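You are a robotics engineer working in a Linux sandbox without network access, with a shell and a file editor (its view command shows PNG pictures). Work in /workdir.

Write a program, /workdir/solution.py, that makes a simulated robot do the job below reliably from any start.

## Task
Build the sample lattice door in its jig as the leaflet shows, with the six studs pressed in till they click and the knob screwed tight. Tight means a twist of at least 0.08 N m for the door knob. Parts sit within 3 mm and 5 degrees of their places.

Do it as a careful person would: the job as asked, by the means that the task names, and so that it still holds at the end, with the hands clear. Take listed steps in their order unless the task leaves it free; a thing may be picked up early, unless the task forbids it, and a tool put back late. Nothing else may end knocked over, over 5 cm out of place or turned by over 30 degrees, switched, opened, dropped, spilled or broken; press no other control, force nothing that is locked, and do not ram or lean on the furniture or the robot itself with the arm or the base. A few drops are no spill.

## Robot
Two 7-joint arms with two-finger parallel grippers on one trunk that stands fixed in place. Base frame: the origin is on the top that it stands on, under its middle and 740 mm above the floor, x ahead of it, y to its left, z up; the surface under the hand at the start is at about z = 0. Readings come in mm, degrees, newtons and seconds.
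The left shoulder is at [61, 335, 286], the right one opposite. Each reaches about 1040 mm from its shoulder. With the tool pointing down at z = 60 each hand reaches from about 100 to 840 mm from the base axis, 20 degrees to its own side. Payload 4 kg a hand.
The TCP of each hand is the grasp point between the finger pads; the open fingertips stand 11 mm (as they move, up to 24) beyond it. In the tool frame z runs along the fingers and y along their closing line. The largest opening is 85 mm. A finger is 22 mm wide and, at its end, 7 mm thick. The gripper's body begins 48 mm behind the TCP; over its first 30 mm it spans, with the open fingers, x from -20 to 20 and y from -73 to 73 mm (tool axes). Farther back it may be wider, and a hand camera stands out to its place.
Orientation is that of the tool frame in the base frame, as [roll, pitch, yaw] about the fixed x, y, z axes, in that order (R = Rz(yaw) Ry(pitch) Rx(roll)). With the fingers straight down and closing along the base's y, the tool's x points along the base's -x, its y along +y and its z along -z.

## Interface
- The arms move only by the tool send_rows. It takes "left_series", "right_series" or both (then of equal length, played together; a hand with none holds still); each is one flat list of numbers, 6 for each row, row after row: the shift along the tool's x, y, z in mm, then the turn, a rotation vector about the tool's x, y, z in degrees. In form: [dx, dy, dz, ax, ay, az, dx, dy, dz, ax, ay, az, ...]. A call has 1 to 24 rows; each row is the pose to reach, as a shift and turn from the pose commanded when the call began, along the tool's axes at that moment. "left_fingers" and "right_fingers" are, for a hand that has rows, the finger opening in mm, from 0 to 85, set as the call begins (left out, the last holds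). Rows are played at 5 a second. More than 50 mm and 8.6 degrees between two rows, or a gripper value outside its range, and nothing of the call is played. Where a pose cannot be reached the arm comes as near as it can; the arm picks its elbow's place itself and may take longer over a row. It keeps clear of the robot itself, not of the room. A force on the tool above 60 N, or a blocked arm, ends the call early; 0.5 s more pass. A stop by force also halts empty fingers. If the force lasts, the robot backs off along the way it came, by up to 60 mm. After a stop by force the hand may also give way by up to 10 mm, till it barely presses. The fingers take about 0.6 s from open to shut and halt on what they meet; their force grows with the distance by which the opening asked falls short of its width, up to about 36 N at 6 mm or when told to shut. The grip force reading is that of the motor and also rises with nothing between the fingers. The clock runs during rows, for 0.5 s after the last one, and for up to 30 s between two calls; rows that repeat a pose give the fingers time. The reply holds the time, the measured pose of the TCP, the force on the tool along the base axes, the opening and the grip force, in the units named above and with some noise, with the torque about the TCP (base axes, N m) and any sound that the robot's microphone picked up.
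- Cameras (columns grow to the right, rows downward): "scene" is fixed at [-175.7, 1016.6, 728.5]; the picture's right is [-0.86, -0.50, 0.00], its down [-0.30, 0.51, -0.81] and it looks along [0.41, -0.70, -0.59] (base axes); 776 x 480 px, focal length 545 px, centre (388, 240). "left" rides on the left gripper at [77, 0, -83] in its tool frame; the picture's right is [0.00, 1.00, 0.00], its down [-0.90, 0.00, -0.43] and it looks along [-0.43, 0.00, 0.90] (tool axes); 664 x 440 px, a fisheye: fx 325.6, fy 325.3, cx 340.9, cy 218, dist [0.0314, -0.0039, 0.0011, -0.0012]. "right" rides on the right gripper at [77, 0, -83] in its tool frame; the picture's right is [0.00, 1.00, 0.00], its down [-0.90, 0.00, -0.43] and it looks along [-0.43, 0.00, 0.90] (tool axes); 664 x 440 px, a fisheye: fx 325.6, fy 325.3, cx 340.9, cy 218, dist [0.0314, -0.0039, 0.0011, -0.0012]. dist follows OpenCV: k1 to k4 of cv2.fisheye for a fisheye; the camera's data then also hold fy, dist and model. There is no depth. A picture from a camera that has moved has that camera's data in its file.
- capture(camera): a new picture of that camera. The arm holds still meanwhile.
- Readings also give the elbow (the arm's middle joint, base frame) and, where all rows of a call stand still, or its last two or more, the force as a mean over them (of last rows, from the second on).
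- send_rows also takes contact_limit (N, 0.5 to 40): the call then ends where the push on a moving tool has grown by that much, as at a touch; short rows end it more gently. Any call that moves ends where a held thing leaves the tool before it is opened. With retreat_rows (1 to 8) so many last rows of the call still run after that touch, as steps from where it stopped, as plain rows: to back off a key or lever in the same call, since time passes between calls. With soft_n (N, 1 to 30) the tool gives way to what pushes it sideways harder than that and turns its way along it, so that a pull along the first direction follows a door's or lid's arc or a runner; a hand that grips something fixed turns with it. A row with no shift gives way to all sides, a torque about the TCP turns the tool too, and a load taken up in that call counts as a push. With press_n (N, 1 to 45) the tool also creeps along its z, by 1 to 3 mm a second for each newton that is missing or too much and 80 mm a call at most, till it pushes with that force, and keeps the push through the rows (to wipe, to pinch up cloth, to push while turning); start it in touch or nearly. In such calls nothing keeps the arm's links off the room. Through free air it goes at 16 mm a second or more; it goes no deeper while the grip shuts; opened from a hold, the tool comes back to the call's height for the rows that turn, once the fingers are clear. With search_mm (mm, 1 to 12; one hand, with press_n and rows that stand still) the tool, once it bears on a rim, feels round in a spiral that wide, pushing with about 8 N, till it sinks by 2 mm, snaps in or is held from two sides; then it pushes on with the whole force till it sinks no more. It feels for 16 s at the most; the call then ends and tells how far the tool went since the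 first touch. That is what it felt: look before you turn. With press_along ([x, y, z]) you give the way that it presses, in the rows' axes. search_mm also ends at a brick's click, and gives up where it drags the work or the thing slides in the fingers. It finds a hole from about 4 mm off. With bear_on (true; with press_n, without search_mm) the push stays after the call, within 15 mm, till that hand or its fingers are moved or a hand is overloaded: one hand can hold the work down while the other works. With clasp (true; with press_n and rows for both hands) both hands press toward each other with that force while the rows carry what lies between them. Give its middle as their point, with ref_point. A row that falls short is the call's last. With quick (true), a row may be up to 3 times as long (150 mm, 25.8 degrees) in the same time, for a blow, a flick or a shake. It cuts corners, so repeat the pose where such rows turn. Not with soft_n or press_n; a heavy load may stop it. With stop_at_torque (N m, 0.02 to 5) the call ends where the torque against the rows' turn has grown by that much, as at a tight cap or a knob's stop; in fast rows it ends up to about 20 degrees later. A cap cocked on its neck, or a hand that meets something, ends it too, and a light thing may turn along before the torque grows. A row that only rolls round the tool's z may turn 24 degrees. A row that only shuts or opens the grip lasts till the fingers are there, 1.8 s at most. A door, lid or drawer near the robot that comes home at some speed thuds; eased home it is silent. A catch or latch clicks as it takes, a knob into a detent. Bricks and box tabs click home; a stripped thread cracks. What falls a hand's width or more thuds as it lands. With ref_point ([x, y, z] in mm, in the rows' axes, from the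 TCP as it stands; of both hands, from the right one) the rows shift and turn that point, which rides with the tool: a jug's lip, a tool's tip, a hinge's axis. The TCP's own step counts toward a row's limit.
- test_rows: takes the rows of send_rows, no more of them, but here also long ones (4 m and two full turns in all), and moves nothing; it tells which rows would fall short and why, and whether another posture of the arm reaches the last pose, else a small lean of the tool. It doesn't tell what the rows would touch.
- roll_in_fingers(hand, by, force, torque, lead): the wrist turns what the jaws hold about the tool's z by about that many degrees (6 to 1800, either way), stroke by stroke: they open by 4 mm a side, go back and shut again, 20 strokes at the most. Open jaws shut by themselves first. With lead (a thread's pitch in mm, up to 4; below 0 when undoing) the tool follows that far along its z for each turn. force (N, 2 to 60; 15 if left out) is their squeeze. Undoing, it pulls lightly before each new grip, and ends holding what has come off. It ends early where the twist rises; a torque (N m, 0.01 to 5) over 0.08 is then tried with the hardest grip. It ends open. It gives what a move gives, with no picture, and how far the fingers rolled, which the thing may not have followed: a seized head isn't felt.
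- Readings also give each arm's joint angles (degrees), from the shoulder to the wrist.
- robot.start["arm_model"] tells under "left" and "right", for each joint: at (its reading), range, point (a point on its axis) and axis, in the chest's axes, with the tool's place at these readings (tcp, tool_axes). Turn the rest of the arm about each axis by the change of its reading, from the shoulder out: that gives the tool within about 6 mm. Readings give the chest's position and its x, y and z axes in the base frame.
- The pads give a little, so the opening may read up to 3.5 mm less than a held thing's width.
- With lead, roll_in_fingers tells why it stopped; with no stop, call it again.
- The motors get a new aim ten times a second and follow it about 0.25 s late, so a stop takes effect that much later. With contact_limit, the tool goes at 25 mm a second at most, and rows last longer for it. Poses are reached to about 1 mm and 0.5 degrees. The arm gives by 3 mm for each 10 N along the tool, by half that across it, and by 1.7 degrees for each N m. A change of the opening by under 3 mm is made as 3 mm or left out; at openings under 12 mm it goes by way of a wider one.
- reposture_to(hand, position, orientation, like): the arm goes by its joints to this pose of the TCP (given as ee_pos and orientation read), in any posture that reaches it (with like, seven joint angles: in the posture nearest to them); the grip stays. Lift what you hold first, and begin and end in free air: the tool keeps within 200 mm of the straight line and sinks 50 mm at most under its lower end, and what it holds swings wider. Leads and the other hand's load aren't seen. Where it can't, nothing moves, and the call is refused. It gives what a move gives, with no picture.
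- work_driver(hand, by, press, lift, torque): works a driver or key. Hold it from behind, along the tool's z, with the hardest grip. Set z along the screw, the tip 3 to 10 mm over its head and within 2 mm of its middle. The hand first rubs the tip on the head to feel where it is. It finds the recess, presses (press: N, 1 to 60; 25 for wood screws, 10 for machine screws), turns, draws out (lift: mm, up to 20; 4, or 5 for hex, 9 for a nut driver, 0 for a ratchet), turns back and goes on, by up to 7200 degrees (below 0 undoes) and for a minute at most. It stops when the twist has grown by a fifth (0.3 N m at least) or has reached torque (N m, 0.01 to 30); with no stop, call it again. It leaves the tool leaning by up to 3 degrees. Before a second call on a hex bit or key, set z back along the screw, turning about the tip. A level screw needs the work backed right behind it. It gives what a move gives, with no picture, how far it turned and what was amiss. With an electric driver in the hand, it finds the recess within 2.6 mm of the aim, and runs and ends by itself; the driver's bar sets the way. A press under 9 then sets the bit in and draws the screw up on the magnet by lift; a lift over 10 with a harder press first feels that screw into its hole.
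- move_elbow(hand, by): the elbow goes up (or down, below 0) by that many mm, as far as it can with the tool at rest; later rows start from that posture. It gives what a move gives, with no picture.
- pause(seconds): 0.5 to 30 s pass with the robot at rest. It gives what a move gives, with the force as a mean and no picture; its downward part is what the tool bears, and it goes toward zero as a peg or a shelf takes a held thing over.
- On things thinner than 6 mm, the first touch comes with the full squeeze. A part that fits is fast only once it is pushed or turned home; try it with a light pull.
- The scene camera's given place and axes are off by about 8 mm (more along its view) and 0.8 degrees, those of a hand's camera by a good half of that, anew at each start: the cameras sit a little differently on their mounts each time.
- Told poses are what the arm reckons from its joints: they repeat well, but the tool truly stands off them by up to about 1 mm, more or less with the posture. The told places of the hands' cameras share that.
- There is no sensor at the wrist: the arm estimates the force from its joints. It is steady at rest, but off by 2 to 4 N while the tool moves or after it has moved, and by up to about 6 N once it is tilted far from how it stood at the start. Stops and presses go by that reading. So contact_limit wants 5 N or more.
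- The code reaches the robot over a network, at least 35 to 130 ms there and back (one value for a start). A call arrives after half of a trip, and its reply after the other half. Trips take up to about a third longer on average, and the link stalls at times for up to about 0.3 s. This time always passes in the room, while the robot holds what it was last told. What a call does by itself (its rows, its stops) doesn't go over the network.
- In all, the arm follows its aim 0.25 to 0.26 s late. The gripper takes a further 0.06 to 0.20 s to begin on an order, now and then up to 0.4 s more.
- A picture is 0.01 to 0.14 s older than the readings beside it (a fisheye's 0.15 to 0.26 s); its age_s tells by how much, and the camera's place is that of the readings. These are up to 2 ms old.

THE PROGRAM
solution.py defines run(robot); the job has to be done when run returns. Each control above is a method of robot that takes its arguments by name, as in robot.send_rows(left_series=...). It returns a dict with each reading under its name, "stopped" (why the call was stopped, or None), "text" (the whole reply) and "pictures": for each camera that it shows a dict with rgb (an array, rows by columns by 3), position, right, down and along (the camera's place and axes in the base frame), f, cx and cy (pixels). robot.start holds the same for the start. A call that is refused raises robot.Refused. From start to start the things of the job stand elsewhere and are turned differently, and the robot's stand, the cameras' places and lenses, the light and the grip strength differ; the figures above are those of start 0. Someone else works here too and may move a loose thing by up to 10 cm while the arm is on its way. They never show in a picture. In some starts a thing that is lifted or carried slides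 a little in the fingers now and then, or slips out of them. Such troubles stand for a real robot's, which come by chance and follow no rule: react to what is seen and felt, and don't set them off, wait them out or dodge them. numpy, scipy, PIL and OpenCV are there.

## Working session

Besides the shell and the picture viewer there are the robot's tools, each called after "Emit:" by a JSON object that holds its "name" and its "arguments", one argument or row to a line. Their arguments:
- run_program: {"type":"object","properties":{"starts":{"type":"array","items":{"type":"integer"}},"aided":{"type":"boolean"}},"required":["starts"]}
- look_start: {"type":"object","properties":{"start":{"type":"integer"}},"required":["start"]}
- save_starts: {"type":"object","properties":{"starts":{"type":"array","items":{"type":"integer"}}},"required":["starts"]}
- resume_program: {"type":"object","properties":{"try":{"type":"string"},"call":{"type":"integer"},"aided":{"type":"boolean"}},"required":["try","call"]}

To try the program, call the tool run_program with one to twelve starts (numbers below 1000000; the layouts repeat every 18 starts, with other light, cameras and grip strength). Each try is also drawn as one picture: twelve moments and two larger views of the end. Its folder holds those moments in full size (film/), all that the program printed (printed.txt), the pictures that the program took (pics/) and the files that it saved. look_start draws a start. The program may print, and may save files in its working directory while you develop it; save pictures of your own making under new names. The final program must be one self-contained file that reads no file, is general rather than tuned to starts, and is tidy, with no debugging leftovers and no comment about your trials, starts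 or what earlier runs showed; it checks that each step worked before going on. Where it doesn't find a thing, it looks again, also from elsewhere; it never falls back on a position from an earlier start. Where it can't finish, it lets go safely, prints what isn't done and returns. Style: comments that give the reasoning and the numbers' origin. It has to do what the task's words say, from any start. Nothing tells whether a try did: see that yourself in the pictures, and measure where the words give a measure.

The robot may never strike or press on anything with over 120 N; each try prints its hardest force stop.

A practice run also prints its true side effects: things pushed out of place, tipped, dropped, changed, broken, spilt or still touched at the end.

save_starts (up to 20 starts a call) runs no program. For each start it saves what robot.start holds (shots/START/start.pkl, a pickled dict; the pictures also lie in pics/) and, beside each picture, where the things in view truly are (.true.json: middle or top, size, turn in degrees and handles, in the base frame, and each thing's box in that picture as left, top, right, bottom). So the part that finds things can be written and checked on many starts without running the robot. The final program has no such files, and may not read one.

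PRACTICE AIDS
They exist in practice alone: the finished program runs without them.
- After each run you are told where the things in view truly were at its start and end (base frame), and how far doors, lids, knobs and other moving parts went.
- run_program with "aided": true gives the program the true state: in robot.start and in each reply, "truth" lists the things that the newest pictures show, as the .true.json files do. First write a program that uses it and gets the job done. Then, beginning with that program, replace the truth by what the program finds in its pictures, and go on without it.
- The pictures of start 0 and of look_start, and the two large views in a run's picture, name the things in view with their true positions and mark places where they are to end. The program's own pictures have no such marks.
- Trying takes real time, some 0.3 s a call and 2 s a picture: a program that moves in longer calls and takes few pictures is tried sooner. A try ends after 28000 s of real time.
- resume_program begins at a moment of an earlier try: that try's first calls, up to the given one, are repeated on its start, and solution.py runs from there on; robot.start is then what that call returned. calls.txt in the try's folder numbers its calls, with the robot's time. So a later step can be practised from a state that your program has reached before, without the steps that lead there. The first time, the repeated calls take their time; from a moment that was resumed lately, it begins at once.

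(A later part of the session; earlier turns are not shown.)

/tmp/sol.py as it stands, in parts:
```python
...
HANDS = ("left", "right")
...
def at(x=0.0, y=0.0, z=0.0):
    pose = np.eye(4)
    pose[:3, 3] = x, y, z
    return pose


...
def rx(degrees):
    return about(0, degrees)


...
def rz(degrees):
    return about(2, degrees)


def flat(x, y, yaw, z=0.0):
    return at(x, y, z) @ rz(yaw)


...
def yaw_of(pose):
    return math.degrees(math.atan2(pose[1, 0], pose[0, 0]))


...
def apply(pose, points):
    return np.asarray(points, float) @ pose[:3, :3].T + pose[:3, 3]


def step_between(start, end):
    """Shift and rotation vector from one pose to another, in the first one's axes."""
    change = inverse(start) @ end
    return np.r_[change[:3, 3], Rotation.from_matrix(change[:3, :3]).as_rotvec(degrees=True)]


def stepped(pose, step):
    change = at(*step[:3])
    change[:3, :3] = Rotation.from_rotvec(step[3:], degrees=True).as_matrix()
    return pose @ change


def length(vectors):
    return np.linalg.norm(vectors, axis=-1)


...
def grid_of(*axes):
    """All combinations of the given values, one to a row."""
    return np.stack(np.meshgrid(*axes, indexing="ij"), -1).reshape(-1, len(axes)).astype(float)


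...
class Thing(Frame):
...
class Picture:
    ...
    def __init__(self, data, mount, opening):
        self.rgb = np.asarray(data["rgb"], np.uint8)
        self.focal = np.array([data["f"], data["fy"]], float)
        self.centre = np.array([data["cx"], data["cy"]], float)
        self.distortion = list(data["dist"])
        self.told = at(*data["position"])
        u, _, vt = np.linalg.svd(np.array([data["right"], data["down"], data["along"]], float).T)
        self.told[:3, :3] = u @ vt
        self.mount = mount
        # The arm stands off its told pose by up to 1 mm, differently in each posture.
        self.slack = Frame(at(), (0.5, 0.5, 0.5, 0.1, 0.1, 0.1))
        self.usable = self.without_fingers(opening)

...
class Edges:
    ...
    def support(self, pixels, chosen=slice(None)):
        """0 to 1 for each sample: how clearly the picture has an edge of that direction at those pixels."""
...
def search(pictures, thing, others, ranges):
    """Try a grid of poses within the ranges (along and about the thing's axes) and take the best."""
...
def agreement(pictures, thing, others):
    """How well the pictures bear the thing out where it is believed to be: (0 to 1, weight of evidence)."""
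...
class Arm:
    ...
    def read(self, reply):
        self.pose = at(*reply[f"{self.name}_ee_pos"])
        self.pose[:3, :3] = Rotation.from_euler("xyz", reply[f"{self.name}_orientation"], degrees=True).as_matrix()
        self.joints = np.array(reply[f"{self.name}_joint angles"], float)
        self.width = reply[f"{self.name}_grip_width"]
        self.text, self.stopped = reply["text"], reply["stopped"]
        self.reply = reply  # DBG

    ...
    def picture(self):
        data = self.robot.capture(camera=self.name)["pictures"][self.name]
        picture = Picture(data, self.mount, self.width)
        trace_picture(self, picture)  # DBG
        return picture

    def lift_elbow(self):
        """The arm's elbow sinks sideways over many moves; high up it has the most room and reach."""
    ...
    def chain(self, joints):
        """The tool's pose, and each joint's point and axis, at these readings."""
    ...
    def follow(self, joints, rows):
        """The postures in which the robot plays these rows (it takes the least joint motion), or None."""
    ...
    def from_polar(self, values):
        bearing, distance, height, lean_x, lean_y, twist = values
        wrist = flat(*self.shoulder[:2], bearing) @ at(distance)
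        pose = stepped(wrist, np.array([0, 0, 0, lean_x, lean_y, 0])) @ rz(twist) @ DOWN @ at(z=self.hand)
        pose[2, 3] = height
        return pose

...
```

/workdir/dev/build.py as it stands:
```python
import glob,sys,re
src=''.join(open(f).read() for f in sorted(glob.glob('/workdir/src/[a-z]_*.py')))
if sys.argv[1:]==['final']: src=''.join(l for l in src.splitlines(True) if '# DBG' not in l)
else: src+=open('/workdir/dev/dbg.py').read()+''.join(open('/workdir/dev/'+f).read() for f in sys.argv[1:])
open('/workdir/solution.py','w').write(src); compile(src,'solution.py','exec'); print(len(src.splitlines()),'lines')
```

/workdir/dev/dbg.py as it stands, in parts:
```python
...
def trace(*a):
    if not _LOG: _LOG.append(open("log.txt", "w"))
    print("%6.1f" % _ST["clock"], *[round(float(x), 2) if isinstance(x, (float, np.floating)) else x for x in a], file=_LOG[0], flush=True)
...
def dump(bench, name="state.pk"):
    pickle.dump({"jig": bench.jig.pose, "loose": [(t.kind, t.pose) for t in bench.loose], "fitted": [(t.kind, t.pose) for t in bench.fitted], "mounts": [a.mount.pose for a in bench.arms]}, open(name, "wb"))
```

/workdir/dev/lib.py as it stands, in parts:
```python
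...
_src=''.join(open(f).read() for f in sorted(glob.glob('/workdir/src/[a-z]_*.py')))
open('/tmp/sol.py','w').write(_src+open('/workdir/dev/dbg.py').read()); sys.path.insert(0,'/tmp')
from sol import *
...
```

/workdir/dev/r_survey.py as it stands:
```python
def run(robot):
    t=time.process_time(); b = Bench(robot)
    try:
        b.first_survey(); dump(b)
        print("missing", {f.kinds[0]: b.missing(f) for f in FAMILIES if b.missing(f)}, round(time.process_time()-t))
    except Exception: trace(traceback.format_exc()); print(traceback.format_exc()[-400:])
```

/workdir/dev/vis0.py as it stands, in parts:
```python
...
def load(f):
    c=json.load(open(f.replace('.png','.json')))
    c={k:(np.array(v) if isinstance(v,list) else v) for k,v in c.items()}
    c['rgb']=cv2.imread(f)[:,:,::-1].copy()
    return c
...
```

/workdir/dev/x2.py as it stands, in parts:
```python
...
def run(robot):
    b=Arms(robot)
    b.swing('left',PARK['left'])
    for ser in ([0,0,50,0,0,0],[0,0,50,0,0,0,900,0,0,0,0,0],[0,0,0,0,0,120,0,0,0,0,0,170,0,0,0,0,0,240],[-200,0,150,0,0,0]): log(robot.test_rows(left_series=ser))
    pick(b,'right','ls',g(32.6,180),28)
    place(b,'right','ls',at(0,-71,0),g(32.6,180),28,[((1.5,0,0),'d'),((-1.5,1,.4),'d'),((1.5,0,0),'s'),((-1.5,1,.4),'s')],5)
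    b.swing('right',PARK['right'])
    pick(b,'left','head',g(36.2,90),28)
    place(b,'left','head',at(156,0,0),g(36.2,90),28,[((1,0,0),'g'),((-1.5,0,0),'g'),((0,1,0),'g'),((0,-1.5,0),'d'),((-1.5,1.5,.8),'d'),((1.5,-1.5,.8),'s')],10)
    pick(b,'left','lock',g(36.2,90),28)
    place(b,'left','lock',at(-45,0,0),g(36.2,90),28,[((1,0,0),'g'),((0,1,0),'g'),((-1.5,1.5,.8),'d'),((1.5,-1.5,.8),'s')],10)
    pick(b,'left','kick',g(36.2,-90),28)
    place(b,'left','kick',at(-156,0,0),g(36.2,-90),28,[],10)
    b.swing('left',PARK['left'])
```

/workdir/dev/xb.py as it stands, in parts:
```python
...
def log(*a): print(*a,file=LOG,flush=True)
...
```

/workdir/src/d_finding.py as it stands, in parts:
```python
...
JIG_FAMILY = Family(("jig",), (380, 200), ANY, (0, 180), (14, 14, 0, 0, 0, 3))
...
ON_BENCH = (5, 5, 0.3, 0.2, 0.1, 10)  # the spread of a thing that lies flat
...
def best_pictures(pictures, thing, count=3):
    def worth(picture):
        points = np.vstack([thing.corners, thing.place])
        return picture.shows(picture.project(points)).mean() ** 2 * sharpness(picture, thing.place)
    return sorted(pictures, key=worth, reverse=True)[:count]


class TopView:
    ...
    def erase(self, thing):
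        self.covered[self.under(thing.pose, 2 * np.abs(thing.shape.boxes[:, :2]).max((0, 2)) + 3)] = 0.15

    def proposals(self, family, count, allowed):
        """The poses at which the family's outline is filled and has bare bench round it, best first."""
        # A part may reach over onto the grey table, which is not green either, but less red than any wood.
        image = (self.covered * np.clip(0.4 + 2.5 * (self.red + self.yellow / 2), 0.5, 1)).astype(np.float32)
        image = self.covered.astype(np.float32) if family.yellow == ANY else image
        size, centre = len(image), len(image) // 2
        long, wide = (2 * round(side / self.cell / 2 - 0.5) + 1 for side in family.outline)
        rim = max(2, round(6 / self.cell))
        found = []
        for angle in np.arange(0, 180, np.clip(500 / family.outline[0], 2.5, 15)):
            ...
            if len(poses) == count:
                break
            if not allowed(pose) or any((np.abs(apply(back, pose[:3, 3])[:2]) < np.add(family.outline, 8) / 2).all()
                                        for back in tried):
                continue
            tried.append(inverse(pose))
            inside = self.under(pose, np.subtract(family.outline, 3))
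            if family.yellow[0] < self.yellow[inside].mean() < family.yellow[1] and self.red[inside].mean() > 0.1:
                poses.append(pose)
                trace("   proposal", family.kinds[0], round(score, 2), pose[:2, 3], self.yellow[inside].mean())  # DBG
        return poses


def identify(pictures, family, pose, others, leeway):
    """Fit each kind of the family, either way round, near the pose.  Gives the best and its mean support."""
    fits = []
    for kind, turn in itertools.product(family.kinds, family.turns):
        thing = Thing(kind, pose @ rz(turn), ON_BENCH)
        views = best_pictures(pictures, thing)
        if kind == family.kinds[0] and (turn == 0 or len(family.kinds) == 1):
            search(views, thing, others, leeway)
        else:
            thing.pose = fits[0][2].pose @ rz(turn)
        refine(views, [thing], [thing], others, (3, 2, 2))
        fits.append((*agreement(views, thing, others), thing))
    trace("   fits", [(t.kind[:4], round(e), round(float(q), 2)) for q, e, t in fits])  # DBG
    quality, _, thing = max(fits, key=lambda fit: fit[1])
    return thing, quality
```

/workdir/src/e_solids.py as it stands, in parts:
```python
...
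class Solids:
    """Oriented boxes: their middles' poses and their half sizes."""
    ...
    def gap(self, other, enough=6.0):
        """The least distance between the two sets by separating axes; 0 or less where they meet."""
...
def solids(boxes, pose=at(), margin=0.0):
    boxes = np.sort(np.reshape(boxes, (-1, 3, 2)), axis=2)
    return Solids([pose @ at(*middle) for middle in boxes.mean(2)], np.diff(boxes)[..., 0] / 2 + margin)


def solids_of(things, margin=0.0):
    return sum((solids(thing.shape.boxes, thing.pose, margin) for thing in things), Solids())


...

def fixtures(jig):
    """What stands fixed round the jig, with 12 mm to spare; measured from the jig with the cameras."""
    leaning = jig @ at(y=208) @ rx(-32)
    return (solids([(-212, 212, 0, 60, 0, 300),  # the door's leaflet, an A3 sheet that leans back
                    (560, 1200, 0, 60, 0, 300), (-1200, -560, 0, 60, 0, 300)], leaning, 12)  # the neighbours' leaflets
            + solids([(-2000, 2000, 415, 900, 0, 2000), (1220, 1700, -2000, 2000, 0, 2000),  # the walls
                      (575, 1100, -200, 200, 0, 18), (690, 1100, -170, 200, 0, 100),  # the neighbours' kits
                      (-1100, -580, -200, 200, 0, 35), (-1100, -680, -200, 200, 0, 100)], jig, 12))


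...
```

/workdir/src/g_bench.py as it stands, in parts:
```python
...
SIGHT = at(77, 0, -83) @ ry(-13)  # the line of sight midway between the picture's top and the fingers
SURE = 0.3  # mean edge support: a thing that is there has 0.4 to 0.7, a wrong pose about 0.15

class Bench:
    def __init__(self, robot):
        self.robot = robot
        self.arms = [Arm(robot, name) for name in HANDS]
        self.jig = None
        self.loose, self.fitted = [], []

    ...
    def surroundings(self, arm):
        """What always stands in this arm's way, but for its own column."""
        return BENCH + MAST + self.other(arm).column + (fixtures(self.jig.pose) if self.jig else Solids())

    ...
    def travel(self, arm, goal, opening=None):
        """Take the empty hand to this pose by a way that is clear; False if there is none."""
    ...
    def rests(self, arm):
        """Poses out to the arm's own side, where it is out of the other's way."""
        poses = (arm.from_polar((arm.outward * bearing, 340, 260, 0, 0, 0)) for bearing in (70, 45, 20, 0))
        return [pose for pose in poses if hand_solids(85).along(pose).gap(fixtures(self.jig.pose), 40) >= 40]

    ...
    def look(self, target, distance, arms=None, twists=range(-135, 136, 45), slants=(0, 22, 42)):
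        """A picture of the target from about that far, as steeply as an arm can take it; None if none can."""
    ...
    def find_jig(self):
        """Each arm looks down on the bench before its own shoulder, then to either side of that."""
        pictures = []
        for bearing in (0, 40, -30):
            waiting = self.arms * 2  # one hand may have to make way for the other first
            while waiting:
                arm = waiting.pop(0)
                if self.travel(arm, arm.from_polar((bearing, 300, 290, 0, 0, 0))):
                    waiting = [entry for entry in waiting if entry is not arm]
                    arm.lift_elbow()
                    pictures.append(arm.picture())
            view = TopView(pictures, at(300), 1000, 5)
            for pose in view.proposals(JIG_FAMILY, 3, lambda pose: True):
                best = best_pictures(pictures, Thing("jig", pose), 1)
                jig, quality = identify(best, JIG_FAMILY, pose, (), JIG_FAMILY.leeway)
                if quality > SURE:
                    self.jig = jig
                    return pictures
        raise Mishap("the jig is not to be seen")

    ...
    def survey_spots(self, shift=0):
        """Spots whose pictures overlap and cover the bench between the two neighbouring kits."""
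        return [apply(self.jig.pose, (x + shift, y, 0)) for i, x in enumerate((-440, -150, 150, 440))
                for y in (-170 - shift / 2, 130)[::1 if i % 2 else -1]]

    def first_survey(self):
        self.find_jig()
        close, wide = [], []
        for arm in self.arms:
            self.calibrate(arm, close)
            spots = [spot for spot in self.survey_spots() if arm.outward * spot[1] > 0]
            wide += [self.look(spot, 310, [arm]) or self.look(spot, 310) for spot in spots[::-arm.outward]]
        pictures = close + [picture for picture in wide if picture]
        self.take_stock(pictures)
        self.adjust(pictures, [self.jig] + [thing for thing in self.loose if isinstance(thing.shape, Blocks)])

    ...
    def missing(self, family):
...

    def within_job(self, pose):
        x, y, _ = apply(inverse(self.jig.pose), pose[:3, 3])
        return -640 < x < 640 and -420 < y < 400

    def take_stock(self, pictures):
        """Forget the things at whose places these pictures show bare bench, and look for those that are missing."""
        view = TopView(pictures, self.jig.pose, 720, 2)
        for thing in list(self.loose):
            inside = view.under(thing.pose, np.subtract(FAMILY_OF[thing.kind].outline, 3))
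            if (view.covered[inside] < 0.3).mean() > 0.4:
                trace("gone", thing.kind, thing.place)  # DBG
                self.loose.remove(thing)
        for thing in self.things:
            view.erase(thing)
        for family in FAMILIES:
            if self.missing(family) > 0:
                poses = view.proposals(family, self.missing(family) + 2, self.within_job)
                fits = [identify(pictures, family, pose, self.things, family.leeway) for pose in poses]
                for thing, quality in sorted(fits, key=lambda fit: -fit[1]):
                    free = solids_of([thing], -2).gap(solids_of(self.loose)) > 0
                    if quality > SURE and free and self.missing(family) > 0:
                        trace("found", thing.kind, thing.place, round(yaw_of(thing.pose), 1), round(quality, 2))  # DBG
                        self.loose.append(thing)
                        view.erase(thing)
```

View /workdir/pics/a.png

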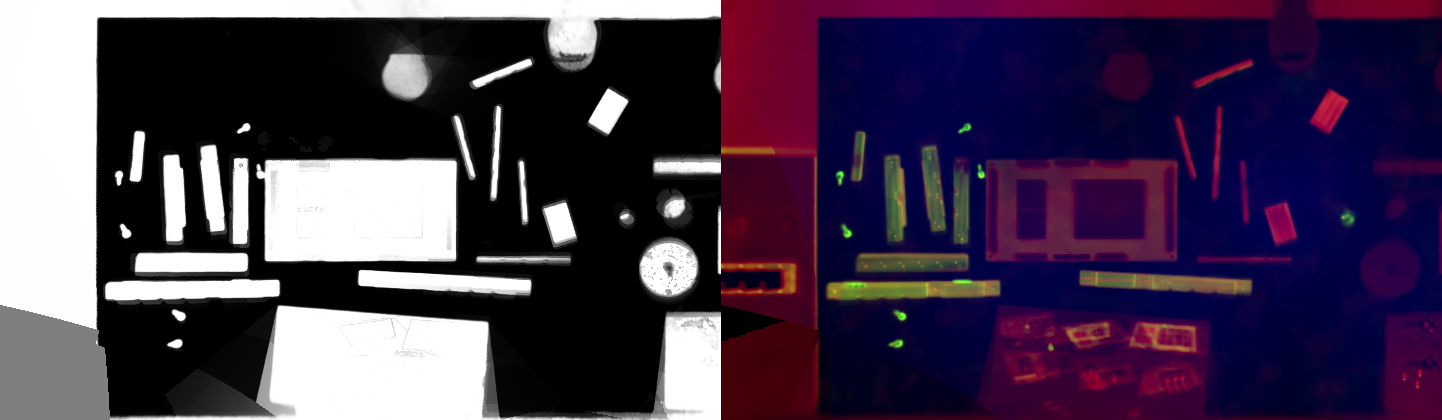

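```bash
cd /workdir; python3 - <<'E'
s=open('src/d_finding.py').read()
s=s.replace('''                poses.append(pose)
''','''                poses.append((score, pose))
''').replace('''"""The poses at which the family's outline is filled and has bare bench round it, best first."""''','''"""(score, pose) where the family's outline is filled and has bare bench round it, best first."""''')
s=s.replace('''        return poses


def identify(pictures, family, pose, others, leeway):
    """Fit each kind of the family, either way round, near the pose.  Gives the best and its mean support."""
    fits = []
    for kind, turn in itertools.product(family.kinds, family.turns):
        thing = Thing(kind, pose @ rz(turn), ON_BENCH)
        views = best_pictures(pictures, thing)
        if kind == family.kinds[0] and (turn == 0 or len(family.kinds) == 1):
            search(views, thing, others, leeway)''','''        return poses

    def leaflet_foot(self):
        """The middle of the leaflet's lower edge, which stands some 210 mm behind the jig's middle."""
        along = np.linspace(-205, 205, 42)
        inside = grid_of(along, (5, 12), (0,))
        outside = np.vstack([grid_of(along, (-6,), (0,)), grid_of((-222, 222), np.linspace(0, 20, 8), (0,))])

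        def contrast(pose):
            cells = (apply(pose, points)[:, :2] / self.cell + len(self.seen) // 2 for points in (inside, outside))
            within, without = (self.covered[tuple(cell.astype(int).T[::-1])].mean() for cell in cells)
            return within - without

        places = grid_of(np.arange(-100, 101, 10), np.arange(160, 270, 5), np.arange(-12, 12.1, 1.5))
        return self.middle @ max((flat(*place) for place in places), key=contrast)


def identify(pictures, family, pose, others, kinds=None):
    """Fit each kind of the family, either way round, near the pose.  Gives the best and its agreement."""
    fits, kinds = [], kinds or family.kinds
    for kind, turn in itertools.product(kinds, family.turns):
        thing = Thing(kind, pose @ rz(turn), ON_BENCH)
        views = best_pictures(pictures, thing)
        if not fits or len(family.kinds) == 1:
            search(views, thing, others, family.leeway)''')
open('src/d_finding.py','w').write(s)
s=open('src/e_solids.py').read()
a=s.index("def fixtures"); b=s.index("BENCH =")
s=s[:a]+'''def fixtures(jig, leaflet):
    """What stands round the jig, with 12 mm to spare; measured from the jig with the cameras."""
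    sheet = (0, 60, 0, 300)  # the leaflets are A3 sheets that lean back by 32 degrees
    return (solids([(-215, 215, *sheet)], leaflet @ rx(-32), 12)
            + solids([(560, 1200, *sheet), (-1200, -560, *sheet)], jig @ at(y=190) @ rx(-32), 12)  # the neighbours'
            + solids([(-2000, 2000, 415, 900, 0, 2000), (1220, 1700, -2000, 2000, 0, 2000),  # the walls
                      (575, 1100, -130, 200, 0, 18), (690, 1100, -170, 200, 0, 100),  # the neighbours' kits
                      (-1100, -580, -100, 200, 0, 35), (-1100, -680, -100, 200, 0, 100)], jig, 12))


'''+s[b:]
open('src/e_solids.py','w').write(s)
s=open('src/g_bench.py').read()
s=s.replace("SURE = 0.3  # mean edge support: a thing that is there has 0.4 to 0.7, a wrong pose about 0.15","SURE = 0.4  # agreement with the pictures: a thing that is there has 0.5 to 0.8, a wrong pose about 0.25")
s=s.replace('''        self.jig = None
''','''        self.jig, self.room = None, Solids()
''',1)
s=s.replace("(fixtures(self.jig.pose) if self.jig else Solids())","self.room").replace("gap(fixtures(self.jig.pose), 40)","gap(self.room, 40)")
s=s.replace("for pose in view.proposals(JIG_FAMILY, 3","for _, pose in view.proposals(JIG_FAMILY, 3").replace("pose, (), JIG_FAMILY.leeway)","pose, ())")
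s=s.replace('''                    self.jig = jig
                    return pictures
''','''                    # Till it has been seen, the leaflet is taken to stand as near as it ever could.
                    self.jig, self.room = jig, fixtures(jig.pose, jig.pose @ at(y=170))
                    return
''')
s=s.replace('''        self.take_stock(pictures)
        self.adjust''','''        leaflet = self.take_stock(pictures).leaflet_foot()
        self.room = fixtures(self.jig.pose, leaflet)
        self.leaflet = leaflet  # DBG
        self.adjust''')
s=s.replace("-640 < x < 640","-550 < x < 640")
a=s.index("                poses = view.proposals(family")
s=s[:a]+'''                fits = [(score, *identify(pictures, family, pose, self.things))
                        for score, pose in view.proposals(family, self.missing(family) + 2, self.within_job)]
                for _, thing, quality in sorted(fits, key=lambda fit: -fit[0] / 2 - fit[2]):
                    free = solids_of([thing], -2).gap(solids_of(self.loose)) > 0
                    if quality > SURE and free and self.missing(family) > 0:
                        trace("found", thing.kind, thing.place, round(yaw_of(thing.pose), 1), round(quality, 2))  # DBG
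                        self.loose.append(thing)
                        view.erase(thing)
        return view
'''
open('src/g_bench.py','w').write(s)
s=open('dev/dbg.py').read()
s=s.replace('"jig": bench.jig.pose,','"jig": bench.jig.pose, "leaflet": bench.leaflet,')
open('dev/dbg.py','w').write(s)
E
cat > dev/fake.py <<'E'
# kinematic stand-in for the robot (no pictures, no contacts)
from lib import *
class Fake:
    def __init__(s,start):
        s.start=pickle.load(open(f'/workdir/shots/{start}/start.pkl','rb')); s.now=dict(s.start); s.arms={h:Arm(s,h) for h in HANDS}; s.rows=0; s.calls=0; s.worst=99
    def put(s,h,T,q):
        s.now[h+'_ee_pos']=list(T[:3,3]); s.now[h+'_orientation']=list(Rotation.from_matrix(T[:3,:3]).as_euler('xyz',degrees=True)); s.now[h+'_joint angles']=list(q); s.arms[h].read(s.now)
    def send_rows(s,**k):
        h='left' if 'left_series' in k else 'right'; a=s.arms[h]; V=np.reshape(k[h+'_series'],(-1,6)); P=[stepped(a.pose,v) for v in V]
        for x,y in zip([a.pose]+P,P):
            d=step_between(x,y); assert length(d[:3])<50 and (length(d[3:])<8.6 or length(d[3:5])<.1),d
        lim=a.limits; a.limits=lim*0+(-999,999); Q=a.follow(a.joints,P); a.limits=lim; assert Q,'lost'
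        s.worst=min(s.worst,min(np.minimum(q-lim[:,0],lim[:,1]-q).min() for q in Q))
        if h+'_fingers' in k: s.now[h+'_grip_width']=k[h+'_fingers']
        s.put(h,P[-1],Q[-1]); s.rows+=len(P); s.calls+=1; s.now['clock']+=len(P)*.2+.6; return dict(s.now)
    def move_elbow(s,hand,by):
        a=s.arms[hand]; q=a.joints
        for i in range(200):
            T,pts,ax=a.chain(q); J=np.hstack([np.cross(ax,T[:3,3]-pts)/1000,ax]).T; n=np.linalg.svd(J)[2][-1]
            z=[a.chain(q+sg*n*1.5)[1][3,2] for sg in (1,-1)]
            if max(z)<=pts[3,2]+.02: break
            lim=a.limits; a.limits=lim*0+(-999,999); q=a.follow(q+n*1.5*(1 if z[0]>z[1] else -1),[a.pose])[0]; a.limits=lim
        s.put(hand,a.pose,q); s.now['clock']+=2.5; return dict(s.now)
E
cat > dev/t9.py <<'E'
from fake import *
sol.trace=lambda *a:None
JY={17:-130,3:-80,8:-80,14:-80,4:20,16:20,0:120,7:120,2:220,11:220,12:220,13:220,1:320,15:420,10:520,5:620}
for S,y in JY.items():
    r=Fake(S); b=Bench(r); n=[0]; t=time.time(); log=[]
    def pic(self): log.append(self.name[0]); return True
    Arm.picture=pic
    try:
        w=b.arms*2
        while w:
            a=w.pop(0)
            if b.travel(a,a.from_polar((0,300,290,0,0,0))): w=[e for e in w if e is not a]; a.lift_elbow(); a.picture()
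        J=flat(225 if S==5 else 325,y,-90); b.jig=Thing('jig',J); b.room=fixtures(J,J@at(y=170))
        for arm in b.arms:
            log.append(' ')
            for twist,along in ((-100,-70),(0,0),(100,70)):
                tg=apply(b.door,(along*arm.outward,0,0)); b.look(tg,220,[arm],(twist,)) or b.look(tg,320,[arm],(twist,)) or log.append('-')
            log.append(' ')
            for spot in [s for s in b.survey_spots() if arm.outward*s[1]>0][::-arm.outward]: b.look(spot,310,[arm]) or b.look(spot,310) or log.append('-')
    except Mishap as e: log.append(str(e))
    print(S,''.join(log),round(r.now['clock']),round(r.worst),round(time.time()-t))
E
cd dev; python3 t9.py
```

```text
17 lr lll llll rrr rrrr 96 8 2
3 lr lll llll rrr rrrr 94 11 2
8 lr lll llll rrr rrrr 94 11 3
14 lr lll llll rrr rrrr 94 11 2
4 lr lll llll rrr rrrr 87 10 1
16 lr lll llll rrr rrrr 97 17 1
0 lr lll llll rrr rrrr 99 11 3
7 lr lll llll rrr rrrr 87 8 2
2 lr lll llllll rrr rr 95 9 3
11 lr lll llllll rrr rr 96 11 3
12 lr lll llllll rrr rr 95 8 3
13 lr lll llllll rrr rr 108 11 3
1 lr lll llllll rrr rr 81 11 2
15 lr lll llllll rrr rr 79 9 1
10 lr lll llllllll -rr  90 14 2
5 lr lll llllllll -r-  84 9 1
```

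```bash
cd /workdir; python3 dev/build.py r_survey.py
```

```text
1180 lines
```

Emit:
{"name": "run_program", "arguments": {
  "starts": [0,1,5,8,10,13,15,16,17]
}}

```text
start 0: the program ran to its end; ended at 109 s after 59 calls; force stops 0; side effects: none; picture: runs/012_start0/film.png
truly, at the start (base frame, mm): hinge stile middle [567.0, 529.0, 11.0], turned 92.0 degrees; lock stile middle [479.0, -62.0, 16.0], turned -87.0 degrees; kick rail middle [290.0, 428.0, 10.0], turned 102.0 degrees; lock rail middle [492.0, 288.0, 10.0], turned -178.0 degrees; head rail middle [305.0, 360.0, 10.0], turned -90.0 degrees; muntin middle [165.0, 596.0, 6.0], turned 102.0 degrees; raised panel middle [179.0, -261.0, 9.0], turned 50.0 degrees; long lattice bar middle [404.0, -170.0, 6.0], turned 108.0 degrees; raised panel middle [169.0, -371.0, 9.0], turned 179.0 degrees; long lattice bar middle [429.0, -357.0, 6.0], turned -164.0 degrees; short lattice bar middle [278.0, -131.0, 6.0], turned 79.0 degrees; short lattice bar middle [577.0, -199.0, 6.0], turned 13.0 degrees; short lattice bar middle [95.0, -28.0, 6.0], turned 178.0 degrees; door stud middle [346.0, 525.0, 7.0], turned 164.0 degrees; door stud middle [259.0, 318.0, 7.0], turned 88.0 degrees; door stud middle [474.0, 423.0, 7.0], turned 90.0 degrees
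truly, at the end (base frame, mm): hinge stile middle [567.0, 529.0, 11.0], turned 92.0 degrees; lock stile middle [479.0, -62.0, 16.0], turned -87.0 degrees; kick rail middle [290.0, 428.0, 10.0], turned 102.0 degrees; lock rail middle [492.0, 288.0, 10.0], turned -178.0 degrees; head rail middle [305.0, 360.0, 10.0], turned -90.0 degrees; muntin middle [165.0, 596.0, 6.0], turned 102.0 degrees; raised panel middle [179.0, -261.0, 9.0], turned 50.0 degrees; long lattice bar middle [404.0, -170.0, 6.0], turned 108.0 degrees; raised panel middle [169.0, -371.0, 9.0], turned 179.0 degrees; long lattice bar middle [429.0, -357.0, 6.0], turned -164.0 degrees; short lattice bar middle [278.0, -131.0, 6.0], turned 79.0 degrees; short lattice bar middle [577.0, -199.0, 6.0], turned 13.0 degrees; short lattice bar middle [95.0, -28.0, 6.0], turned 178.0 degrees; door stud middle [346.0, 525.0, 7.0], turned 164.0 degrees; door stud middle [259.0, 318.0, 7.0], turned 88.0 degrees; door stud middle [474.0, 423.0, 7.0], turned 90.0 degrees
missing {} 31

start 1: the program ran to its end; ended at 91 s after 55 calls; force stops 0; side effects: none; picture: runs/012_start1/film.png
truly, at the start (base frame, mm): hinge stile middle [481.0, 518.0, 11.0], turned -91.0 degrees; lock stile middle [488.0, 148.0, 16.0], turned -90.0 degrees; kick rail middle [272.0, 686.0, 10.0], turned -80.0 degrees; lock rail middle [305.0, 622.0, 10.0], turned -90.0 degrees; head rail middle [379.0, 801.0, 10.0], turned 95.0 degrees; muntin middle [280.0, 743.0, 6.0], turned -4.0 degrees; raised panel middle [147.0, -199.0, 9.0], turned -154.0 degrees; long lattice bar middle [378.0, -15.0, 6.0], turned -87.0 degrees; raised panel middle [307.0, -122.0, 9.0], turned 118.0 degrees; long lattice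 bar middle [535.0, -113.0, 6.0], turned 47.0 degrees; short lattice bar middle [135.0, 142.0, 6.0], turned 164.0 degrees; short lattice bar middle [175.0, 310.0, 6.0], turned 142.0 degrees; short lattice bar middle [265.0, 60.0, 6.0], turned -123.0 degrees; door stud middle [184.0, 568.0, 7.0], turned 147.0 degrees; door stud middle [199.0, 751.0, 7.0], turned -94.0 degrees; door stud middle [541.0, 606.0, 7.0], turned 36.0 degrees
truly, at the end (base frame, mm): hinge stile middle [481.0, 518.0, 11.0], turned -91.0 degrees; lock stile middle [488.0, 148.0, 16.0], turned -90.0 degrees; kick rail middle [272.0, 686.0, 10.0], turned -80.0 degrees; lock rail middle [305.0, 622.0, 10.0], turned -90.0 degrees; head rail middle [379.0, 801.0, 10.0], turned 95.0 degrees; muntin middle [280.0, 743.0, 6.0], turned -4.0 degrees; raised panel middle [147.0, -199.0, 9.0], turned -154.0 degrees; long lattice bar middle [378.0, -15.0, 6.0], turned -87.0 degrees; raised panel middle [307.0, -122.0, 9.0], turned 118.0 degrees; long lattice bar middle [535.0, -113.0, 6.0], turned 47.0 degrees; short lattice bar middle [135.0, 142.0, 6.0], turned 164.0 degrees; short lattice bar middle [175.0, 310.0, 6.0], turned 142.0 degrees; short lattice bar middle [265.0, 60.0, 6.0], turned -123.0 degrees; door stud middle [184.0, 568.0, 7.0], turned 147.0 degrees; door stud middle [199.0, 751.0, 7.0], turned -94.0 degrees; door stud middle [541.0, 606.0, 7.0], turned 36.0 degrees
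missing {} 32

start 5: the program ran to its end; ended at 90 s after 51 calls; force stops 0; side effects: none; picture: runs/012_start5/film.png
truly, at the start (base frame, mm): hinge stile middle [385.0, 810.0, 11.0], turned -91.0 degrees; lock stile middle [392.0, 439.0, 16.0], turned 87.0 degrees; kick rail middle [131.0, 1002.0, 10.0], turned -79.0 degrees; lock rail middle [153.0, 932.0, 10.0], turned -90.0 degrees; head rail middle [177.0, 882.0, 10.0], turned -92.0 degrees; muntin middle [131.0, 1088.0, 6.0], turned -138.0 degrees; raised panel middle [175.0, 280.0, 9.0], turned -13.0 degrees; long lattice bar middle [259.0, 299.0, 6.0], turned -86.0 degrees; raised panel middle [223.0, 110.0, 9.0], turned -16.0 degrees; long lattice bar middle [308.0, 318.0, 6.0], turned -94.0 degrees; short lattice bar middle [-10.0, 532.0, 6.0], turned 158.0 degrees; short lattice bar middle [-35.0, 350.0, 6.0], turned -159.0 degrees; short lattice bar middle [22.0, 127.0, 6.0], turned 62.0 degrees; door stud middle [264.0, 1022.0, 7.0], turned -161.0 degrees; door stud middle [8.0, 788.0, 7.0], turned 102.0 degrees; door stud middle [477.0, 1020.0, 7.0], turned -137.0 degrees
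truly, at the end (base frame, mm): hinge stile middle [385.0, 810.0, 11.0], turned -91.0 degrees; lock stile middle [392.0, 439.0, 16.0], turned 87.0 degrees; kick rail middle [131.0, 1002.0, 10.0], turned -79.0 degrees; lock rail middle [153.0, 932.0, 10.0], turned -90.0 degrees; head rail middle [177.0, 882.0, 10.0], turned -92.0 degrees; muntin middle [131.0, 1088.0, 6.0], turned -138.0 degrees; raised panel middle [175.0, 280.0, 9.0], turned -13.0 degrees; raised panel middle [223.0, 110.0, 9.0], turned -16.0 degrees; long lattice bar middle [308.0, 318.0, 6.0], turned -94.0 degrees; short lattice bar middle [-10.0, 532.0, 6.0], turned 158.0 degrees; short lattice bar middle [-35.0, 350.0, 6.0], turned -159.0 degrees; short lattice bar middle [22.0, 127.0, 6.0], turned 62.0 degrees; door stud middle [264.0, 1022.0, 7.0], turned -161.0 degrees; door stud middle [8.0, 788.0, 7.0], turned 102.0 degrees; door stud middle [477.0, 1020.0, 7.0], turned -137.0 degrees; door stud middle [195.0, 817.0, 7.0], turned -22.0 degrees
missing {} 31

start 8: the program ran to its end; ended at 106 s after 57 calls; force stops 0; side effects: none; picture: runs/012_start8/film.png
truly, at the start (base frame, mm): hinge stile middle [502.0, 100.0, 11.0], turned -90.0 degrees; lock stile middle [489.0, -323.0, 16.0], turned 95.0 degrees; kick rail middle [305.0, 278.0, 10.0], turned -90.0 degrees; lock rail middle [305.0, 223.0, 10.0], turned -90.0 degrees; head rail middle [90.0, 171.0, 10.0], turned 168.0 degrees; muntin middle [176.0, 369.0, 6.0], turned 116.0 degrees; raised panel middle [203.0, -445.0, 9.0], turned 4.0 degrees; long lattice bar middle [390.0, -426.0, 6.0], turned -96.0 degrees; raised panel middle [244.0, -570.0, 9.0], turned -79.0 degrees; long lattice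 bar middle [210.0, -276.0, 6.0], turned -179.0 degrees; short lattice bar middle [242.0, -336.0, 6.0], turned -111.0 degrees; short lattice bar middle [428.0, -362.0, 6.0], turned 1.0 degrees; short lattice bar middle [246.0, -389.0, 6.0], turned -88.0 degrees; door stud middle [332.0, 159.0, 7.0], turned 168.0 degrees; door stud middle [343.0, 414.0, 7.0], turned -30.0 degrees; door stud middle [591.0, 281.0, 7.0], turned 48.0 degrees
truly, at the end (base frame, mm): hinge stile middle [502.0, 100.0, 11.0], turned -90.0 degrees; lock stile middle [489.0, -323.0, 16.0], turned 95.0 degrees; kick rail middle [305.0, 278.0, 10.0], turned -90.0 degrees; lock rail middle [305.0, 223.0, 10.0], turned -90.0 degrees; head rail middle [90.0, 171.0, 10.0], turned 168.0 degrees; muntin middle [176.0, 369.0, 6.0], turned 116.0 degrees; raised panel middle [203.0, -445.0, 9.0], turned 4.0 degrees; long lattice bar middle [390.0, -426.0, 6.0], turned -96.0 degrees; raised panel middle [244.0, -570.0, 9.0], turned -79.0 degrees; long lattice bar middle [210.0, -276.0, 6.0], turned -179.0 degrees; short lattice bar middle [242.0, -336.0, 6.0], turned -111.0 degrees; short lattice bar middle [428.0, -362.0, 6.0], turned 1.0 degrees; short lattice bar middle [246.0, -389.0, 6.0], turned -88.0 degrees; door stud middle [332.0, 159.0, 7.0], turned 168.0 degrees; door stud middle [343.0, 414.0, 7.0], turned -30.0 degrees; door stud middle [591.0, 281.0, 7.0], turned 48.0 degrees
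missing {} 35

start 10: the program ran to its end; ended at 100 s after 54 calls; force stops 0; side effects: none; picture: runs/012_start10/film.png
truly, at the start (base frame, mm): hinge stile middle [498.0, 709.0, 11.0], turned -88.0 degrees; lock stile middle [489.0, 351.0, 16.0], turned -85.0 degrees; kick rail middle [296.0, 883.0, 10.0], turned -85.0 degrees; lock rail middle [308.0, 823.0, 10.0], turned -88.0 degrees; head rail middle [305.0, 760.0, 10.0], turned -90.0 degrees; muntin middle [226.0, 975.0, 6.0], turned -35.0 degrees; raised panel middle [310.0, 114.0, 9.0], turned -168.0 degrees; long lattice bar middle [385.0, 168.0, 6.0], turned -91.0 degrees; raised panel middle [96.0, 164.0, 9.0], turned -51.0 degrees; long lattice bar middle [424.0, 165.0, 6.0], turned -95.0 degrees; short lattice bar middle [170.0, 335.0, 6.0], turned 35.0 degrees; short lattice bar middle [271.0, 210.0, 6.0], turned -108.0 degrees; short lattice bar middle [221.0, 8.0, 6.0], turned -76.0 degrees; door stud middle [412.0, 989.0, 7.0], turned -164.0 degrees; door stud middle [142.0, 727.0, 7.0], turned 46.0 degrees; door stud middle [435.0, 706.0, 7.0], turned -106.0 degrees
truly, at the end (base frame, mm): hinge stile middle [498.0, 709.0, 11.0], turned -88.0 degrees; lock stile middle [489.0, 351.0, 16.0], turned -85.0 degrees; kick rail middle [296.0, 883.0, 10.0], turned -85.0 degrees; lock rail middle [308.0, 823.0, 10.0], turned -88.0 degrees; head rail middle [305.0, 760.0, 10.0], turned -90.0 degrees; muntin middle [226.0, 975.0, 6.0], turned -35.0 degrees; raised panel middle [310.0, 114.0, 9.0], turned -168.0 degrees; long lattice bar middle [385.0, 168.0, 6.0], turned -91.0 degrees; raised panel middle [96.0, 164.0, 9.0], turned -51.0 degrees; long lattice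 bar middle [424.0, 165.0, 6.0], turned -95.0 degrees; short lattice bar middle [170.0, 335.0, 6.0], turned 35.0 degrees; short lattice bar middle [271.0, 210.0, 6.0], turned -108.0 degrees; door stud middle [412.0, 989.0, 7.0], turned -164.0 degrees; door stud middle [142.0, 727.0, 7.0], turned 46.0 degrees; door stud middle [435.0, 706.0, 7.0], turned -106.0 degrees; door stud middle [58.0, 789.0, 7.0], turned -156.0 degrees
missing {} 32

start 13: the program ran to its end; ended at 104 s after 58 calls; force stops 0; side effects: none; picture: runs/012_start13/film.png
truly, at the start (base frame, mm): hinge stile middle [476.0, 530.0, 11.0], turned 91.0 degrees; lock stile middle [481.0, 31.0, 16.0], turned -89.0 degrees; kick rail middle [362.0, 651.0, 10.0], turned 2.0 degrees; lock rail middle [305.0, 522.0, 10.0], turned -90.0 degrees; head rail middle [291.0, 443.0, 11.0], turned -73.0 degrees; muntin middle [83.0, 479.0, 6.0], turned 71.0 degrees; raised panel middle [327.0, -270.0, 9.0], turned 87.0 degrees; long lattice bar middle [376.0, -87.0, 6.0], turned -91.0 degrees; raised panel middle [121.0, -235.0, 9.0], turned -157.0 degrees; long lattice bar middle [589.0, -165.0, 6.0], turned -109.0 degrees; short lattice bar middle [276.0, -53.0, 6.0], turned -81.0 degrees; short lattice bar middle [138.0, 105.0, 6.0], turned 10.0 degrees; short lattice bar middle [267.0, -152.0, 6.0], turned 174.0 degrees; door stud middle [577.0, 684.0, 7.0], turned -173.0 degrees; door stud middle [565.0, 556.0, 7.0], turned -2.0 degrees; door stud middle [253.0, 697.0, 7.0], turned -113.0 degrees
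truly, at the end (base frame, mm): hinge stile middle [476.0, 530.0, 11.0], turned 91.0 degrees; lock stile middle [481.0, 31.0, 16.0], turned -89.0 degrees; kick rail middle [362.0, 651.0, 10.0], turned 2.0 degrees; lock rail middle [305.0, 522.0, 10.0], turned -90.0 degrees; head rail middle [291.0, 443.0, 11.0], turned -73.0 degrees; muntin middle [83.0, 479.0, 6.0], turned 71.0 degrees; raised panel middle [327.0, -270.0, 9.0], turned 87.0 degrees; long lattice bar middle [376.0, -87.0, 6.0], turned -91.0 degrees; raised panel middle [121.0, -235.0, 9.0], turned -157.0 degrees; long lattice bar middle [589.0, -165.0, 6.0], turned -109.0 degrees; short lattice bar middle [276.0, -53.0, 6.0], turned -81.0 degrees; short lattice bar middle [138.0, 105.0, 6.0], turned 10.0 degrees; short lattice bar middle [267.0, -152.0, 6.0], turned 174.0 degrees; door stud middle [577.0, 684.0, 7.0], turned -173.0 degrees; door stud middle [565.0, 556.0, 7.0], turned -2.0 degrees; door stud middle [253.0, 697.0, 7.0], turned -113.0 degrees
missing {} 32

start 15: the program ran to its end; ended at 103 s after 57 calls; force stops 0; side effects: none; picture: runs/012_start15/film.png
truly, at the start (base frame, mm): hinge stile middle [479.0, 754.0, 11.0], turned 89.0 degrees; lock stile middle [468.0, 252.0, 16.0], turned -87.0 degrees; kick rail middle [299.0, 790.0, 10.0], turned -93.0 degrees; lock rail middle [281.0, 716.0, 10.0], turned -97.0 degrees; head rail middle [305.0, 660.0, 10.0], turned -90.0 degrees; muntin middle [217.0, 865.0, 6.0], turned 5.0 degrees; raised panel middle [351.0, 23.0, 9.0], turned 163.0 degrees; long lattice bar middle [212.0, 150.0, 6.0], turned -177.0 degrees; raised panel middle [130.0, -73.0, 9.0], turned -149.0 degrees; long lattice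 bar middle [422.0, 95.0, 6.0], turned -90.0 degrees; short lattice bar middle [201.0, 213.0, 6.0], turned -105.0 degrees; short lattice bar middle [54.0, 138.0, 6.0], turned -22.0 degrees; short lattice bar middle [288.0, 96.0, 6.0], turned -94.0 degrees; door stud middle [365.0, 889.0, 7.0], turned 150.0 degrees; door stud middle [247.0, 622.0, 7.0], turned 168.0 degrees; door stud middle [532.0, 782.0, 7.0], turned 125.0 degrees
truly, at the end (base frame, mm): hinge stile middle [479.0, 754.0, 11.0], turned 89.0 degrees; lock stile middle [468.0, 252.0, 16.0], turned -87.0 degrees; kick rail middle [299.0, 790.0, 10.0], turned -93.0 degrees; lock rail middle [281.0, 716.0, 10.0], turned -97.0 degrees; head rail middle [305.0, 660.0, 10.0], turned -90.0 degrees; muntin middle [217.0, 865.0, 6.0], turned 5.0 degrees; raised panel middle [351.0, 23.0, 9.0], turned 163.0 degrees; long lattice bar middle [212.0, 150.0, 6.0], turned -177.0 degrees; raised panel middle [130.0, -73.0, 9.0], turned -149.0 degrees; long lattice bar middle [422.0, 95.0, 6.0], turned -90.0 degrees; short lattice bar middle [201.0, 213.0, 6.0], turned -105.0 degrees; short lattice bar middle [54.0, 138.0, 6.0], turned -22.0 degrees; short lattice bar middle [288.0, 96.0, 6.0], turned -94.0 degrees; door stud middle [365.0, 889.0, 7.0], turned 150.0 degrees; door stud middle [247.0, 622.0, 7.0], turned 168.0 degrees; door stud middle [532.0, 782.0, 7.0], turned 125.0 degrees
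missing {} 32

start 16: the program ran to its end; ended at 95 s after 56 calls; force stops 0; side effects: none; picture: runs/012_start16/film.png
truly, at the start (base frame, mm): hinge stile middle [487.0, 210.0, 11.0], turned -90.0 degrees; lock stile middle [485.0, -152.0, 16.0], turned -88.0 degrees; kick rail middle [445.0, 509.0, 10.0], turned 86.0 degrees; lock rail middle [308.0, 319.0, 10.0], turned -84.0 degrees; head rail middle [305.0, 260.0, 10.0], turned -90.0 degrees; muntin middle [170.0, 313.0, 6.0], turned -100.0 degrees; raised panel middle [297.0, -349.0, 9.0], turned 4.0 degrees; long lattice bar middle [369.0, -286.0, 6.0], turned -90.0 degrees; raised panel middle [337.0, -461.0, 9.0], turned -71.0 degrees; long lattice bar middle [503.0, -410.0, 6.0], turned -43.0 degrees; short lattice bar middle [146.0, -86.0, 6.0], turned -35.0 degrees; short lattice bar middle [183.0, -215.0, 6.0], turned -90.0 degrees; short lattice bar middle [252.0, -253.0, 6.0], turned 84.0 degrees; door stud middle [137.0, 228.0, 7.0], turned 39.0 degrees; door stud middle [304.0, 224.0, 7.0], turned 30.0 degrees; door stud middle [441.0, 151.0, 7.0], turned 156.0 degrees
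truly, at the end (base frame, mm): hinge stile middle [487.0, 210.0, 11.0], turned -90.0 degrees; lock stile middle [485.0, -152.0, 16.0], turned -88.0 degrees; kick rail middle [445.0, 509.0, 10.0], turned 86.0 degrees; lock rail middle [308.0, 319.0, 10.0], turned -84.0 degrees; head rail middle [305.0, 260.0, 10.0], turned -90.0 degrees; muntin middle [170.0, 313.0, 6.0], turned -100.0 degrees; raised panel middle [297.0, -349.0, 9.0], turned 4.0 degrees; long lattice bar middle [369.0, -286.0, 6.0], turned -90.0 degrees; raised panel middle [337.0, -461.0, 9.0], turned -71.0 degrees; long lattice bar middle [503.0, -410.0, 6.0], turned -43.0 degrees; short lattice bar middle [146.0, -86.0, 6.0], turned -35.0 degrees; short lattice bar middle [183.0, -215.0, 6.0], turned -90.0 degrees; short lattice bar middle [252.0, -253.0, 6.0], turned 84.0 degrees; door stud middle [137.0, 228.0, 7.0], turned 39.0 degrees; door stud middle [304.0, 224.0, 7.0], turned 30.0 degrees; door stud middle [441.0, 151.0, 7.0], turned 156.0 degrees
missing {} 33

start 17: the program ran to its end; ended at 106 s after 57 calls; force stops 0; side effects: none; picture: runs/012_start17/film.png
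truly, at the start (base frame, mm): hinge stile middle [487.0, 60.0, 11.0], turned -90.0 degrees; lock stile middle [482.0, -310.0, 16.0], turned -92.0 degrees; kick rail middle [257.0, 238.0, 10.0], turned -90.0 degrees; lock rail middle [292.0, 181.0, 10.0], turned -95.0 degrees; head rail middle [289.0, 111.0, 10.0], turned -89.0 degrees; muntin middle [226.0, 319.0, 6.0], turned 131.0 degrees; raised panel middle [155.0, -481.0, 9.0], turned 32.0 degrees; long lattice bar middle [389.0, -460.0, 6.0], turned -90.0 degrees; raised panel middle [554.0, -543.0, 9.0], turned 67.0 degrees; long lattice bar middle [379.0, -645.0, 6.0], turned 3.0 degrees; short lattice bar middle [217.0, -558.0, 6.0], turned 103.0 degrees; short lattice bar middle [226.0, -396.0, 6.0], turned 89.0 degrees; short lattice bar middle [327.0, -451.0, 6.0], turned 2.0 degrees; door stud middle [527.0, 270.0, 7.0], turned 37.0 degrees; door stud middle [379.0, 300.0, 7.0], turned -114.0 degrees; door stud middle [644.0, 314.0, 7.0], turned -50.0 degrees
truly, at the end (base frame, mm): hinge stile middle [487.0, 60.0, 11.0], turned -90.0 degrees; lock stile middle [482.0, -310.0, 16.0], turned -92.0 degrees; kick rail middle [257.0, 238.0, 10.0], turned -90.0 degrees; lock rail middle [292.0, 181.0, 10.0], turned -95.0 degrees; head rail middle [289.0, 111.0, 10.0], turned -89.0 degrees; muntin middle [226.0, 319.0, 6.0], turned 131.0 degrees; raised panel middle [155.0, -481.0, 9.0], turned 32.0 degrees; long lattice bar middle [389.0, -460.0, 6.0], turned -90.0 degrees; raised panel middle [554.0, -543.0, 9.0], turned 67.0 degrees; long lattice bar middle [379.0, -645.0, 6.0], turned 3.0 degrees; short lattice bar middle [217.0, -558.0, 6.0], turned 103.0 degrees; short lattice bar middle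 [226.0, -396.0, 6.0], turned 89.0 degrees; short lattice bar middle [327.0, -451.0, 6.0], turned 2.0 degrees; door stud middle [527.0, 270.0, 7.0], turned 37.0 degrees; door stud middle [379.0, 300.0, 7.0], turned -114.0 degrees; door stud middle [644.0, 314.0, 7.0], turned -50.0 degrees
missing {} 34
```

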